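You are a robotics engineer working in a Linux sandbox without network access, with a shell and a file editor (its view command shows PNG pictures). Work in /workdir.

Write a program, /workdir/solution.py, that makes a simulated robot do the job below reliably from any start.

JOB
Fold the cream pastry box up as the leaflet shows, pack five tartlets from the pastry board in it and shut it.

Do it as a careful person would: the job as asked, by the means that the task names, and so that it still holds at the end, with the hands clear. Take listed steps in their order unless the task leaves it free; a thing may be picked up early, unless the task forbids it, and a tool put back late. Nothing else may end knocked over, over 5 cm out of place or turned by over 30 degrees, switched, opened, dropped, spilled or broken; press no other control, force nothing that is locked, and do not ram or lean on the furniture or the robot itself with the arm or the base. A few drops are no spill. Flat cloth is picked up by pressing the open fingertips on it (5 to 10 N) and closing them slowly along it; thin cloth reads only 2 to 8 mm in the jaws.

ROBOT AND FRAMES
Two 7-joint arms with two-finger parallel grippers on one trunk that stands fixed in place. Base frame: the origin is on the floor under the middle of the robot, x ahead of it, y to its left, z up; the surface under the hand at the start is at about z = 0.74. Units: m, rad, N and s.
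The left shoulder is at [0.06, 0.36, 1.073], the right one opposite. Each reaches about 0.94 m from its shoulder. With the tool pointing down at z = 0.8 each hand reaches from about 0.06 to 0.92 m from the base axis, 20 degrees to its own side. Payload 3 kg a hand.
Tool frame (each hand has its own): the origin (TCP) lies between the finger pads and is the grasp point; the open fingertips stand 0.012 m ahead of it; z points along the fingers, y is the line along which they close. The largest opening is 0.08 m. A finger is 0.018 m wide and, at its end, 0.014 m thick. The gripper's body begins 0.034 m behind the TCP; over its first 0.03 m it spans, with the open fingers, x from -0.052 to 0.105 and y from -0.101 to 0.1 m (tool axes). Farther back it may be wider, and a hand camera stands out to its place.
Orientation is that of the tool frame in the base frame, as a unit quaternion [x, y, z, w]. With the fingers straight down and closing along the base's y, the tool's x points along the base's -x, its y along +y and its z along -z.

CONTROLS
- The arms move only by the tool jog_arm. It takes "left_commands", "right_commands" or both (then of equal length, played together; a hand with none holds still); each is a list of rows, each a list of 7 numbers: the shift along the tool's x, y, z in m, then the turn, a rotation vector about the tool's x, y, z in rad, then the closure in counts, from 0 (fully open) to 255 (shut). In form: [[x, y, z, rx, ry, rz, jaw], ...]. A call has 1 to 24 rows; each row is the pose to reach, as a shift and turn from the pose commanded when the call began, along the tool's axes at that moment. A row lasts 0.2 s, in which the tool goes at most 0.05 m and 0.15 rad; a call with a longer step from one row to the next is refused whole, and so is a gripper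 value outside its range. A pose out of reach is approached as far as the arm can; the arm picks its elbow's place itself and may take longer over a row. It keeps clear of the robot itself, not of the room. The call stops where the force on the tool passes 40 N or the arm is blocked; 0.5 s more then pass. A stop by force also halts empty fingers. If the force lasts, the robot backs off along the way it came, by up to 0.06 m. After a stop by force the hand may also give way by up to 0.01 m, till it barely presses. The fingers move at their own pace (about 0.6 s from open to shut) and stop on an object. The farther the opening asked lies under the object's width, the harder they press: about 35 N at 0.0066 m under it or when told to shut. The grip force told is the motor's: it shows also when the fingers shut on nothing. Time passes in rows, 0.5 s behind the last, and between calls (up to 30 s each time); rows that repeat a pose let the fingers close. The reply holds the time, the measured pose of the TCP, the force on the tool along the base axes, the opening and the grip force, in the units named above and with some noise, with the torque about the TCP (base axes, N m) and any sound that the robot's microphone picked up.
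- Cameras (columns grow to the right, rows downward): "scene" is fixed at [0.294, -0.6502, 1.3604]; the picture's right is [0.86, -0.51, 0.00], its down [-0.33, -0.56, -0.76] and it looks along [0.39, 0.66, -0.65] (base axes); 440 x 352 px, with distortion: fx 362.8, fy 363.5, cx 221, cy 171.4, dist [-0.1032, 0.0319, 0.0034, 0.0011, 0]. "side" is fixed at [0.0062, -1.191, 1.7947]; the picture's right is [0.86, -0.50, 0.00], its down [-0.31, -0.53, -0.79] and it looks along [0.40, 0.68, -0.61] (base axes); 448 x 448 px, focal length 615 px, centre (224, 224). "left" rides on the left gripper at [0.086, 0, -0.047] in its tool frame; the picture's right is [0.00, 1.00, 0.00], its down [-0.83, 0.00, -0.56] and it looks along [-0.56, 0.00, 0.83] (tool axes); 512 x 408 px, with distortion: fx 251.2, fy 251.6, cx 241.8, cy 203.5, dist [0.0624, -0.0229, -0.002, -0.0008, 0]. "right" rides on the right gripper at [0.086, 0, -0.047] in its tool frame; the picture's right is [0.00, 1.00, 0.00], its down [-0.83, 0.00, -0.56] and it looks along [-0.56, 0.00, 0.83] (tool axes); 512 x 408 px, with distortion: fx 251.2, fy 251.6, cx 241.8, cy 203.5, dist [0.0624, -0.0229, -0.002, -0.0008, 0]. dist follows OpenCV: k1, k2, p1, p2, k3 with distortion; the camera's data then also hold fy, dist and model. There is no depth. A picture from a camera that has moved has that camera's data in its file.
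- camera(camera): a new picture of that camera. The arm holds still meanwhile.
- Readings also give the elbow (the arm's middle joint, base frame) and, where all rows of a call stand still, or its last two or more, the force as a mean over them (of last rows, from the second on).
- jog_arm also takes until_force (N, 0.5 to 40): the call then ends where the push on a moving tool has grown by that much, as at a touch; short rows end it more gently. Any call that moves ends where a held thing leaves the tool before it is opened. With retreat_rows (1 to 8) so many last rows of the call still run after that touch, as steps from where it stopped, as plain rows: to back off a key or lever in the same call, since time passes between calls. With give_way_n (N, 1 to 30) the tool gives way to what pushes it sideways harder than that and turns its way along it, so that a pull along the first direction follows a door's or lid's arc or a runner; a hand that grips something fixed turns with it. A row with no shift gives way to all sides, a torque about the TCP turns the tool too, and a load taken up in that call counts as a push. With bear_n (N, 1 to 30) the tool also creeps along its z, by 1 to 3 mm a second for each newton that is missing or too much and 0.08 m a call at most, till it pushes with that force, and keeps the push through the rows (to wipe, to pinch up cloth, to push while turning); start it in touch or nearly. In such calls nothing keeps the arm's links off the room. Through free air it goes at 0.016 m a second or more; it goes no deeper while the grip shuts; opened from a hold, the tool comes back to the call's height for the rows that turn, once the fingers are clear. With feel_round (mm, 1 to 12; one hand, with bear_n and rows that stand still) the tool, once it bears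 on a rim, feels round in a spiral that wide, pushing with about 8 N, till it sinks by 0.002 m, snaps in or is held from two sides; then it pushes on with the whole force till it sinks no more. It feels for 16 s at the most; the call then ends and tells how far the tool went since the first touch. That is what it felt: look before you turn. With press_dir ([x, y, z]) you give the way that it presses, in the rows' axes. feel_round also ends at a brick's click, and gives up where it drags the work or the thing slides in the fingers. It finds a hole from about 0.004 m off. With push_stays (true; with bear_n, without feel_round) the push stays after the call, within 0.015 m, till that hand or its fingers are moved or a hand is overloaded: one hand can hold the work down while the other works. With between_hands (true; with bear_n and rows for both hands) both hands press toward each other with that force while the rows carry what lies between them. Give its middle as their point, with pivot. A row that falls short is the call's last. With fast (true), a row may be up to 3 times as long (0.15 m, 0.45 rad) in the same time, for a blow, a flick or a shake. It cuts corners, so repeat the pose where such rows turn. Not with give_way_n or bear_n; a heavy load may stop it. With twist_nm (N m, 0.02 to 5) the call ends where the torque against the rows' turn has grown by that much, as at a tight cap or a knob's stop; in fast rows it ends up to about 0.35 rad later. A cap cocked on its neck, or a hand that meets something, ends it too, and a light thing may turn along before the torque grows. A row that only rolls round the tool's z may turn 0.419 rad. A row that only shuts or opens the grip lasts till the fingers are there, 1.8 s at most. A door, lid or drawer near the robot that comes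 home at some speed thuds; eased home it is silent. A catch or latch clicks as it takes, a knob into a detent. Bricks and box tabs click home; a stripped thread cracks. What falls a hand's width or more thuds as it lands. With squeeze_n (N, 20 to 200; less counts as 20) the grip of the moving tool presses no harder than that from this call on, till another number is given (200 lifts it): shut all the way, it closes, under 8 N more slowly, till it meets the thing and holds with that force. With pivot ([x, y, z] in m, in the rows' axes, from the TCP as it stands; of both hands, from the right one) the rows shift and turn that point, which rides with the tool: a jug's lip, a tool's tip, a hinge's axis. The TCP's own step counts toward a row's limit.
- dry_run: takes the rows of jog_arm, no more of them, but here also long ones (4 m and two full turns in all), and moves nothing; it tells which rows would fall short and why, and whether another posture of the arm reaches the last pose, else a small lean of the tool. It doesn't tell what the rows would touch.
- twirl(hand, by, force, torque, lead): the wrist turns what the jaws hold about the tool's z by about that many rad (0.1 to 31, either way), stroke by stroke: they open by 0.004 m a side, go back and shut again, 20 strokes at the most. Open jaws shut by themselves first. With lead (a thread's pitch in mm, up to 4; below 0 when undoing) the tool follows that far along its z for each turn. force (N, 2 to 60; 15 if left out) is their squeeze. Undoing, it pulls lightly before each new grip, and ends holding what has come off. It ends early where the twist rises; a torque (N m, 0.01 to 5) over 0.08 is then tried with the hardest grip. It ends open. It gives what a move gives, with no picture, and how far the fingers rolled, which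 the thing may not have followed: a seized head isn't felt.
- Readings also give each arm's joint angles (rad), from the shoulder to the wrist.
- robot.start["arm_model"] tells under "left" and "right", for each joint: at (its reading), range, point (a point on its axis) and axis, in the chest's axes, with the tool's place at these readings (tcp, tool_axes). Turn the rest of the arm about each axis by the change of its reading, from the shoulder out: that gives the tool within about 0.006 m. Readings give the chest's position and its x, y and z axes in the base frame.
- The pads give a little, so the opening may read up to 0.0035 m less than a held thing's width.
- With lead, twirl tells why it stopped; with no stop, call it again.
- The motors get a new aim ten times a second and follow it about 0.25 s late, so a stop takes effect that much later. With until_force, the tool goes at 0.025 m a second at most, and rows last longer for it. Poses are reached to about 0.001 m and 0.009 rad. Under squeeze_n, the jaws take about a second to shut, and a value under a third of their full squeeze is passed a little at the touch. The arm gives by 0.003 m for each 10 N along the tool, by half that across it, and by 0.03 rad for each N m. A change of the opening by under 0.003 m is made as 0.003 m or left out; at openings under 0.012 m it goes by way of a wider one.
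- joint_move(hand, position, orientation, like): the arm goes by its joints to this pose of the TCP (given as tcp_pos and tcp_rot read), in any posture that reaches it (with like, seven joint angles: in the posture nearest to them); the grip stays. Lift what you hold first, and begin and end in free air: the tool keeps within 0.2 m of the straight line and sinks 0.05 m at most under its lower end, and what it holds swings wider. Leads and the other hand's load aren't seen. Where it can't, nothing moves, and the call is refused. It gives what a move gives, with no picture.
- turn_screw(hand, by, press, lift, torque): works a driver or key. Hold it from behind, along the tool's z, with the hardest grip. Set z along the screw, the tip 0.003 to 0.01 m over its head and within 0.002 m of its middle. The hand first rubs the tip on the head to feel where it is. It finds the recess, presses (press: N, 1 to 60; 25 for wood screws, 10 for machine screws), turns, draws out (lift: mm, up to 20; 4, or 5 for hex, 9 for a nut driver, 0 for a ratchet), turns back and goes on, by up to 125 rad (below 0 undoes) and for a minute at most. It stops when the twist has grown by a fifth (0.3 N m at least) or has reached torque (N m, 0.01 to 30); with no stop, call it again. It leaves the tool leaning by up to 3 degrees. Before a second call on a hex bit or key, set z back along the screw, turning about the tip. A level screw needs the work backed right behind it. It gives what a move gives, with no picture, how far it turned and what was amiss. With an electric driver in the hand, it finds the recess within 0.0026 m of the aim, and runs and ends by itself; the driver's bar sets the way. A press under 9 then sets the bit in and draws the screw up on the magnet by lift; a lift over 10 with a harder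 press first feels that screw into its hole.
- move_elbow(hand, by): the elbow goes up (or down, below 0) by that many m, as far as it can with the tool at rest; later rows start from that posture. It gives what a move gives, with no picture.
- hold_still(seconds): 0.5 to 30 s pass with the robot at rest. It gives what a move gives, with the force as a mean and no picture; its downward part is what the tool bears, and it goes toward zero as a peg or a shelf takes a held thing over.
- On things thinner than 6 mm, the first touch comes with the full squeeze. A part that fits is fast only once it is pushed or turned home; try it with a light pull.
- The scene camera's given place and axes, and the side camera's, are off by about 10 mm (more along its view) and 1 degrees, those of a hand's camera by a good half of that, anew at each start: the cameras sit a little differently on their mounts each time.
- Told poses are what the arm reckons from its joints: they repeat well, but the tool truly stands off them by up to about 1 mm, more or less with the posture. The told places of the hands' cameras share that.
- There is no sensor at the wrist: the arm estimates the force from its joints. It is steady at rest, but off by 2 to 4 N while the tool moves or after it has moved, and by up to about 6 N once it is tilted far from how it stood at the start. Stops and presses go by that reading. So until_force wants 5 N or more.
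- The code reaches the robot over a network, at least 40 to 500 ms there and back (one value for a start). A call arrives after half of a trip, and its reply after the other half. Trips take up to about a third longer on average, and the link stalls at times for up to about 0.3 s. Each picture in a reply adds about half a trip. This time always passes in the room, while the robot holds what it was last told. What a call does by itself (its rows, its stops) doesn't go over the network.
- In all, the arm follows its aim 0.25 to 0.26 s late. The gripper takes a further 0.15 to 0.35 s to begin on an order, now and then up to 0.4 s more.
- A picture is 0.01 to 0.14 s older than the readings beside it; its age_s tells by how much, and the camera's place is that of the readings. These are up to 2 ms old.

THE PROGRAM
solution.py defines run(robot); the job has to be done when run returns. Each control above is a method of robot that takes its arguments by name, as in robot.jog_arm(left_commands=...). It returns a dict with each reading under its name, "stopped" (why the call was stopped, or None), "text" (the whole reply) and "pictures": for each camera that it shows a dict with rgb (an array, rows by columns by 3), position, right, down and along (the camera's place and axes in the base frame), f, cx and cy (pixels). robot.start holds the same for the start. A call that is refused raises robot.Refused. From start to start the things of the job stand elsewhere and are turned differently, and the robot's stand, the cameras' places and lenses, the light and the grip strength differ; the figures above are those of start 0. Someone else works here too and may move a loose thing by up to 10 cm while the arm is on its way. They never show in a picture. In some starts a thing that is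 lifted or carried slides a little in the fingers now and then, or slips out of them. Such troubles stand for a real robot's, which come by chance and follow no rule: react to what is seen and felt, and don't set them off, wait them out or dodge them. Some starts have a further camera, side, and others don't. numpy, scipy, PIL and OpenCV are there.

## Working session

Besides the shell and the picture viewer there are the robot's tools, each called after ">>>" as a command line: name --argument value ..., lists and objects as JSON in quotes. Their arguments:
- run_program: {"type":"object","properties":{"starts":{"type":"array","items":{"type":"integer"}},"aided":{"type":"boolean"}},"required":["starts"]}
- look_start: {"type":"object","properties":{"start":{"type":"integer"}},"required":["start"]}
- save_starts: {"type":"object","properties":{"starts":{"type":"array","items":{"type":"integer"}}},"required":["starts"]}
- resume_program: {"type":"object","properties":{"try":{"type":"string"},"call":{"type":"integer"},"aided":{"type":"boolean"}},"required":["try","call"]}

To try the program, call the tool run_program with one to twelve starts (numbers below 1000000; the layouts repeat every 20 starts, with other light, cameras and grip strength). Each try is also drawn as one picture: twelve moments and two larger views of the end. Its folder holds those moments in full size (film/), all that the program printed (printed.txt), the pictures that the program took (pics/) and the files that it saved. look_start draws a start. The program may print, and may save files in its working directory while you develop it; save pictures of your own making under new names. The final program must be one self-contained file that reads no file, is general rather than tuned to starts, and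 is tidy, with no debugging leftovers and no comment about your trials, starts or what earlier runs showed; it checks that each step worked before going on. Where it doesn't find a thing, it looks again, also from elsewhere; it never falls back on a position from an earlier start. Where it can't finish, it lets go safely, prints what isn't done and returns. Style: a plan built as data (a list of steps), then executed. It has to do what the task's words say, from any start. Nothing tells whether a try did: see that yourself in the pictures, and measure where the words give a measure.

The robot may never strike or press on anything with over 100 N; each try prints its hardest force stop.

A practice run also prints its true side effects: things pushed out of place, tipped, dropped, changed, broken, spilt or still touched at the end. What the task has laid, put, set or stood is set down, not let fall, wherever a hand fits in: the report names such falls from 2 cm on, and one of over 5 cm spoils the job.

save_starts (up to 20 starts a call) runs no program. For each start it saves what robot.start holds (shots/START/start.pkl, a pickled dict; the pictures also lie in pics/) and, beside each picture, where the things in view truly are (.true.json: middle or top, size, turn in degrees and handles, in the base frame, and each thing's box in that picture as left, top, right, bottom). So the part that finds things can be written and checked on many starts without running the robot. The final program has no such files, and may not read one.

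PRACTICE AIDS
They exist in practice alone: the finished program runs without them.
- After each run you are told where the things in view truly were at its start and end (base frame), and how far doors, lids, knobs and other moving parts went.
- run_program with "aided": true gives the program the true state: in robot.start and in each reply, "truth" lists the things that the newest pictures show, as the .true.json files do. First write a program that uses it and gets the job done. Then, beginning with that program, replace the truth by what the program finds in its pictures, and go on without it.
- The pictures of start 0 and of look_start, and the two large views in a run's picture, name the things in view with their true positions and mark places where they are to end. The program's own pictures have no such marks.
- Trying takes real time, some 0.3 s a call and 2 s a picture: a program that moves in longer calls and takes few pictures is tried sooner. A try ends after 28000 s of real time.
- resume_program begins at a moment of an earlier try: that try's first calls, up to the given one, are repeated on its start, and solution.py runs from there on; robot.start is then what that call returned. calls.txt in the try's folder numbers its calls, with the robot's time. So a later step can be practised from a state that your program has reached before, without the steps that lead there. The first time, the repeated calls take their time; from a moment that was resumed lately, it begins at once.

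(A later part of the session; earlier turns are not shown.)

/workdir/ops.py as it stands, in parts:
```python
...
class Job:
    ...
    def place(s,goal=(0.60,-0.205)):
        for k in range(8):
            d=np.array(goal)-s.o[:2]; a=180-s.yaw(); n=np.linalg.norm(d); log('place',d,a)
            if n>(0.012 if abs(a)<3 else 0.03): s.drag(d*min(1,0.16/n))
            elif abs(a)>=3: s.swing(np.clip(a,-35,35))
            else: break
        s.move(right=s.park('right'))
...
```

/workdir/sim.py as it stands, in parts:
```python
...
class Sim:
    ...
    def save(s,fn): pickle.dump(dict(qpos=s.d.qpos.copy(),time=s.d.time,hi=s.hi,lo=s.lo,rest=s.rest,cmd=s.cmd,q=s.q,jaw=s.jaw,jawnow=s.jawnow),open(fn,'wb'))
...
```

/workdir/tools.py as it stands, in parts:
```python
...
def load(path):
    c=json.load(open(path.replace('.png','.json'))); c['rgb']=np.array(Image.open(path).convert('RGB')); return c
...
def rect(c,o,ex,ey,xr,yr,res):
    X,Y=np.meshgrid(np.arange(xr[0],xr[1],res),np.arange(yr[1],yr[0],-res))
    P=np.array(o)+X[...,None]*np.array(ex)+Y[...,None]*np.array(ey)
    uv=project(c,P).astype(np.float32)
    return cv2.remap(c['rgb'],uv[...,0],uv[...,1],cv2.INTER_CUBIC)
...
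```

View /workdir/tmp/b.png

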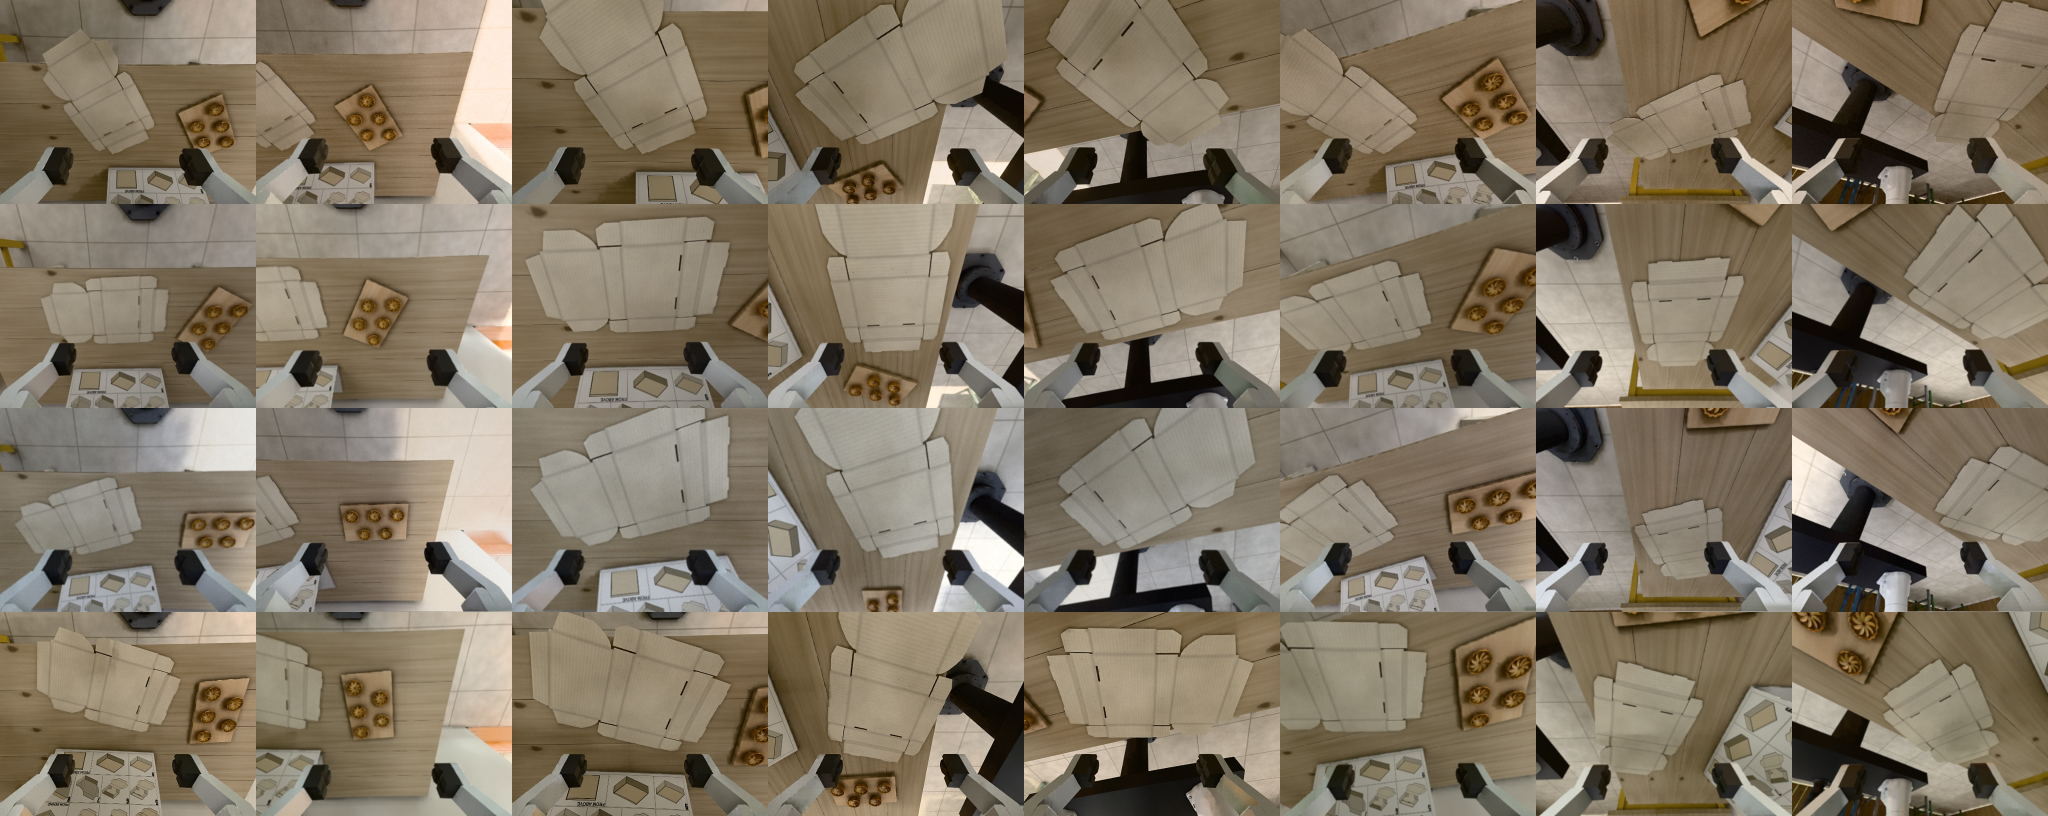

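```bash
mkdir -p /workdir/src && cd /workdir
cat > src/a_base.py <<'E'
import cv2
import numpy as np
from scipy.spatial.transform import Rotation

X, Y, Z = np.eye(3)
HANDS = ('left', 'right')


def sin(a):
    return np.sin(np.radians(a))


def cos(a):
    return np.cos(np.radians(a))


def turn(axis, angle):
    """Rotation matrix about a unit axis."""
    cross = np.array([[0, -axis[2], axis[1]], [axis[2], 0, -axis[0]], [-axis[1], axis[0], 0]])
    return np.eye(3) + sin(angle) * cross + (1 - cos(angle)) * cross @ cross


def wrap(angle):
    return (angle + 180) % 360 - 180


def norm(v):
    return float(np.linalg.norm(v))


E
cat > src/b_box.py <<'E'
# ---------------------------------------------------------------------------
# The box: its die-cut outline and where its panels are at given fold angles
# ---------------------------------------------------------------------------
# Box frame: origin on the table under the middle of the base, +y toward the lid.
# 'near' and 'far' panels lie at +x and -x. Outlines start with their crease.

CARD = 3.0


def symmetric(half):
    """Outline that is mirrored about x = 0."""
    return [(-half[0][0], half[0][1])] + half + [(-x, y) for x, y in half[:0:-1]]


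def both_sides(name, parent, axis, outline):
    return {f'{side} {name}': (parent.format(side), (axis[0], axis[1] * s, 0), [(s * x, y) for x, y in outline])
            for side, s in (('near', 1), ('far', -1))}


PANELS = {  # name: (parent, crease axis, outline)
    'base': (None, None, symmetric([(96.5, -74), (96.5, 74)])),
    **both_sides('side', 'base', (0, -1), [(96.5, -71), (96.5, 71), (144.5, 71), (144.5, -71)]),
    **both_sides('front ear', '{} side', (-1, 0), [(99.5, -71), (143, -71), (143, -112), (133, -130), (99.5, -130)]),
    **both_sides('back ear', '{} side', (1, 0), [(99.5, 71), (143, 71), (143, 107), (133, 125.5), (99.5, 125.5)]),
    'front wall': ('base', (-1, 0, 0), symmetric([(98, -74), (98, -122)])),
    'wall top': ('front wall', (-1, 0, 0), symmetric([(94, -122), (94, -129)])),
    'inner wall': ('wall top', (-1, 0, 0), symmetric([(94, -129), (89, -175)])),
    'back wall': ('base', (1, 0, 0), symmetric([(96.5, 74), (96.5, 122)])),
    'lid': ('back wall', (1, 0, 0), symmetric([(92, 122), (92, 260)])),
    'flap': ('lid', (1, 0, 0), symmetric([(86, 260), (75, 300)])),
    **both_sides('wing', 'lid', (0, -1), [(92, 128), (92, 252), (132, 238), (132, 173), (117, 146), (105, 134)]),
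}
NAMES = list(PANELS)


class Box:
    """Place on the table and fold angles of the box."""

    def __init__(self, x, y, yaw, table, folds=None):
        self.x, self.y, self.yaw, self.table = x, y, yaw, table
        self.folds = dict(folds or dict.fromkeys(NAMES[1:], 0.0))

    def copy(self):
        return Box(self.x, self.y, self.yaw, self.table, self.folds)

    def add(self, key, amount):
        if key in self.folds:
            self.folds[key] += amount
        else:
            setattr(self, key, getattr(self, key) + amount)

    @property
    def origin(self):
        return np.array([self.x, self.y, self.table])

    @property
    def axes(self):
        return turn(Z, self.yaw)

    def panels(self):
        """Turn and shift that carry each panel from the flat blank to its place."""
        placed = {'base': (self.axes, self.origin + Z * CARD / 2)}
        for name, (parent, axis, outline) in list(PANELS.items())[1:]:
            (rot, shift), fold, hinge = placed[parent], turn(axis, self.folds[name]), np.array([*outline[0], 0])
            placed[name] = rot @ fold, shift + rot @ (hinge - fold @ hinge)
        return np.array([r for r, _ in placed.values()]), np.array([t for _, t in placed.values()])


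E
python3 - <<'E'
import sys; sys.path.insert(0,'.')
from tools import *
import glob
d='runs/055_start29'; f=[a for a in sorted(glob.glob(d+'/pics/*.png')) if '/000_' not in a]; print(f)
D=json.load(open(d+'/data.json')); print(D[0]['keys'])
c=load(f[2]); a=np.radians(-178); o=(0.681,-0.176,0.743)
im=rect(c,o,(-np.sin(a),np.cos(a),0),(-np.cos(a),-np.sin(a),0),(-0.2,0.32),(-0.16,0.16),0.0003)
Image.fromarray(np.clip((im.astype(float)-40)*2,0,255).astype(np.uint8)).save('tmp/b.png')
E
```

```text
['runs/055_start29/pics/002_right.png', 'runs/055_start29/pics/003_left.png', 'runs/055_start29/pics/007_right.png', 'runs/055_start29/pics/009_right.png', 'runs/055_start29/pics/012_right.png', 'runs/055_start29/pics/016_left.png', 'runs/055_start29/pics/018_left.png', 'runs/055_start29/pics/021_left.png']
['stopped', 'text', 'taken', 'truth', 'pictures']
```

View /workdir/tmp/b.png

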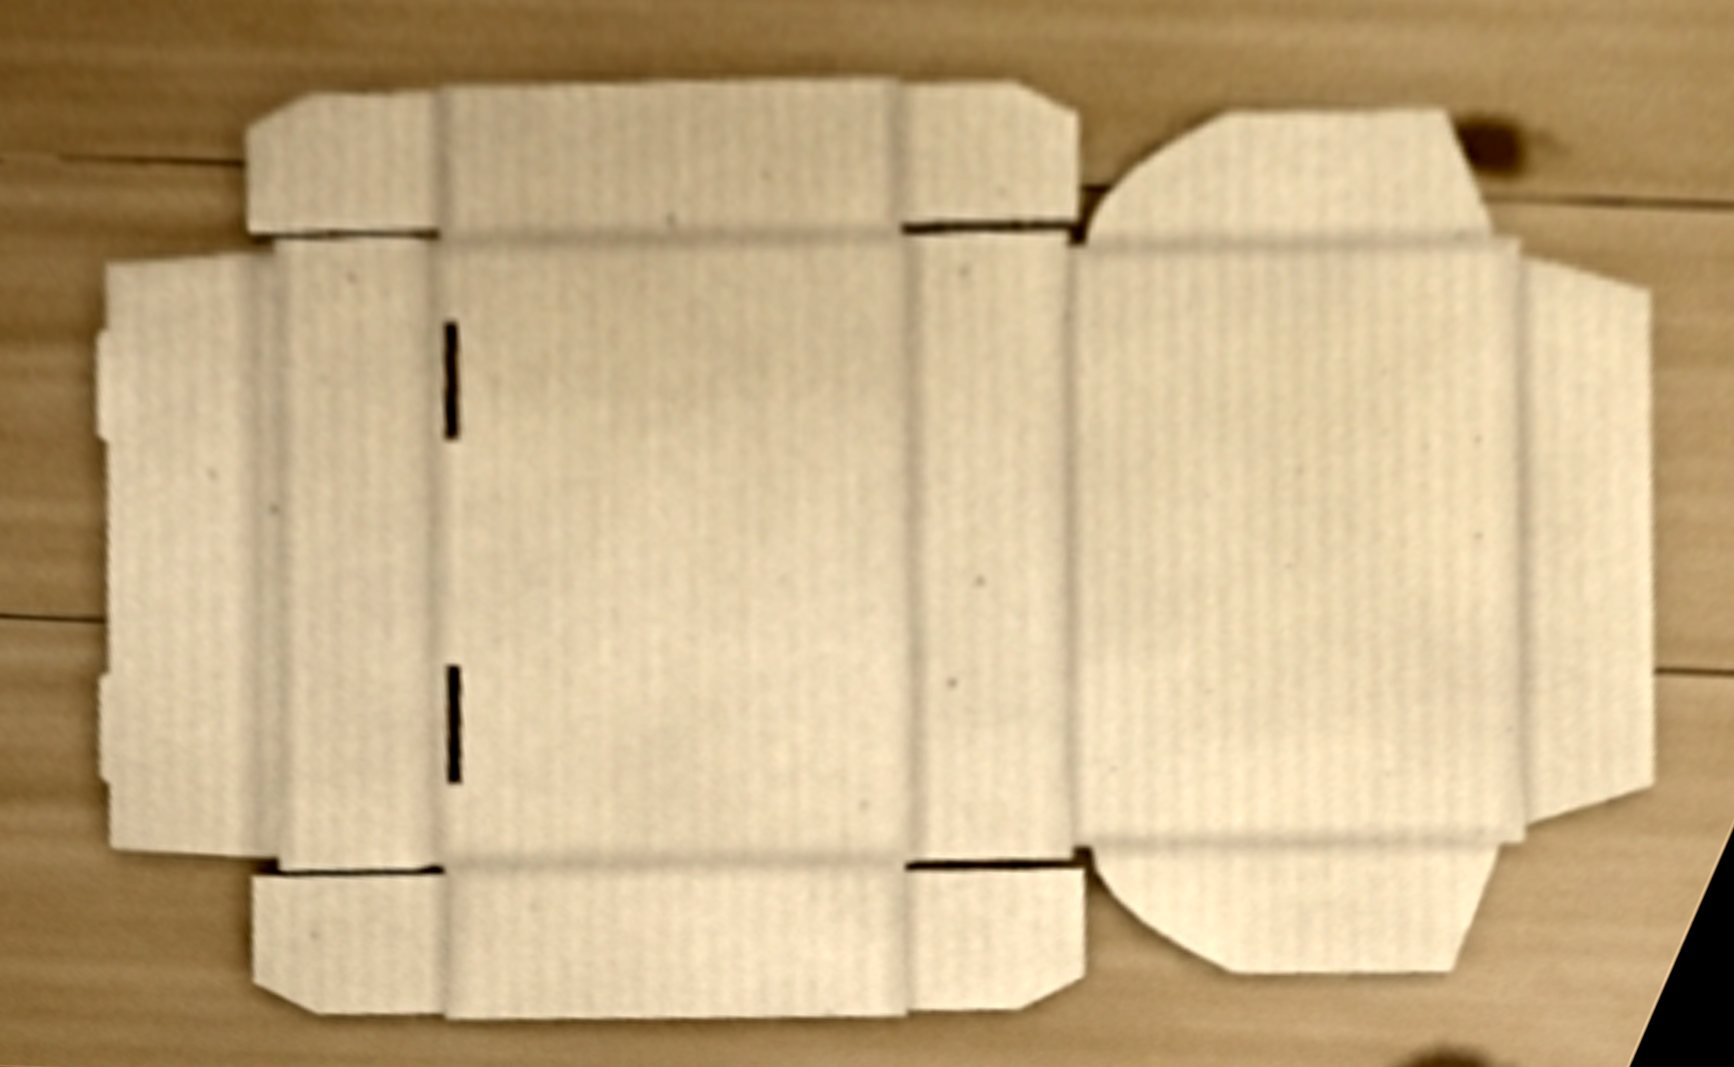

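```bash
cd /workdir; ls; cat src/a_base.py src/b_box.py
```

```text
cfg.py
clr.py
d1.py
e.py
e2.py
e3.py
e4.py
e5.py
e6.py
e7.py
e8.py
f.sh
g.sh
kin.py
lib0.py
mk.py
ops.py
pics
runs
shots
show.sh
sim.py
solution.py
src
start0
state.txt
t1.py
tk.py
tmp
tools.py
x.py
import cv2
import numpy as np
from scipy.spatial.transform import Rotation

X, Y, Z = np.eye(3)
HANDS = ('left', 'right')


def sin(a):
    return np.sin(np.radians(a))


def cos(a):
    return np.cos(np.radians(a))


def turn(axis, angle):
    """Rotation matrix about a unit axis."""
    cross = np.array([[0, -axis[2], axis[1]], [axis[2], 0, -axis[0]], [-axis[1], axis[0], 0]])
    return np.eye(3) + sin(angle) * cross + (1 - cos(angle)) * cross @ cross


def wrap(angle):
    return (angle + 180) % 360 - 180


def norm(v):
    return float(np.linalg.norm(v))


# ---------------------------------------------------------------------------
# The box: its die-cut outline and where its panels are at given fold angles
# ---------------------------------------------------------------------------
# Box frame: origin on the table under the middle of the base, +y toward the lid.
# 'near' and 'far' panels lie at +x and -x. Outlines start with their crease.

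CARD = 3.0


def symmetric(half):
    """Outline that is mirrored about x = 0."""
    return [(-half[0][0], half[0][1])] + half + [(-x, y) for x, y in half[:0:-1]]


def both_sides(name, parent, axis, outline):
    return {f'{side} {name}': (parent.format(side), (axis[0], axis[1] * s, 0), [(s * x, y) for x, y in outline])
            for side, s in (('near', 1), ('far', -1))}


PANELS = {  # name: (parent, crease axis, outline)
    'base': (None, None, symmetric([(96.5, -74), (96.5, 74)])),
    **both_sides('side', 'base', (0, -1), [(96.5, -71), (96.5, 71), (144.5, 71), (144.5, -71)]),
    **both_sides('front ear', '{} side', (-1, 0), [(99.5, -71), (143, -71), (143, -112), (133, -130), (99.5, -130)]),
    **both_sides('back ear', '{} side', (1, 0), [(99.5, 71), (143, 71), (143, 107), (133, 125.5), (99.5, 125.5)]),
    'front wall': ('base', (-1, 0, 0), symmetric([(98, -74), (98, -122)])),
    'wall top': ('front wall', (-1, 0, 0), symmetric([(94, -122), (94, -129)])),
    'inner wall': ('wall top', (-1, 0, 0), symmetric([(94, -129), (89, -175)])),
    'back wall': ('base', (1, 0, 0), symmetric([(96.5, 74), (96.5, 122)])),
    'lid': ('back wall', (1, 0, 0), symmetric([(92, 122), (92, 260)])),
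    'flap': ('lid', (1, 0, 0), symmetric([(86, 260), (75, 300)])),
    **both_sides('wing', 'lid', (0, -1), [(92, 128), (92, 252), (132, 238), (132, 173), (117, 146), (105, 134)]),
}
NAMES = list(PANELS)


class Box:
    """Place on the table and fold angles of the box."""

    def __init__(self, x, y, yaw, table, folds=None):
        self.x, self.y, self.yaw, self.table = x, y, yaw, table
        self.folds = dict(folds or dict.fromkeys(NAMES[1:], 0.0))

    def copy(self):
        return Box(self.x, self.y, self.yaw, self.table, self.folds)

    def add(self, key, amount):
        if key in self.folds:
            self.folds[key] += amount
        else:
            setattr(self, key, getattr(self, key) + amount)

    @property
    def origin(self):
        return np.array([self.x, self.y, self.table])

    @property
    def axes(self):
        return turn(Z, self.yaw)

    def panels(self):
        """Turn and shift that carry each panel from the flat blank to its place."""
        placed = {'base': (self.axes, self.origin + Z * CARD / 2)}
        for name, (parent, axis, outline) in list(PANELS.items())[1:]:
            (rot, shift), fold, hinge = placed[parent], turn(axis, self.folds[name]), np.array([*outline[0], 0])
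            placed[name] = rot @ fold, shift + rot @ (hinge - fold @ hinge)
        return np.array([r for r, _ in placed.values()]), np.array([t for _, t in placed.values()])
```

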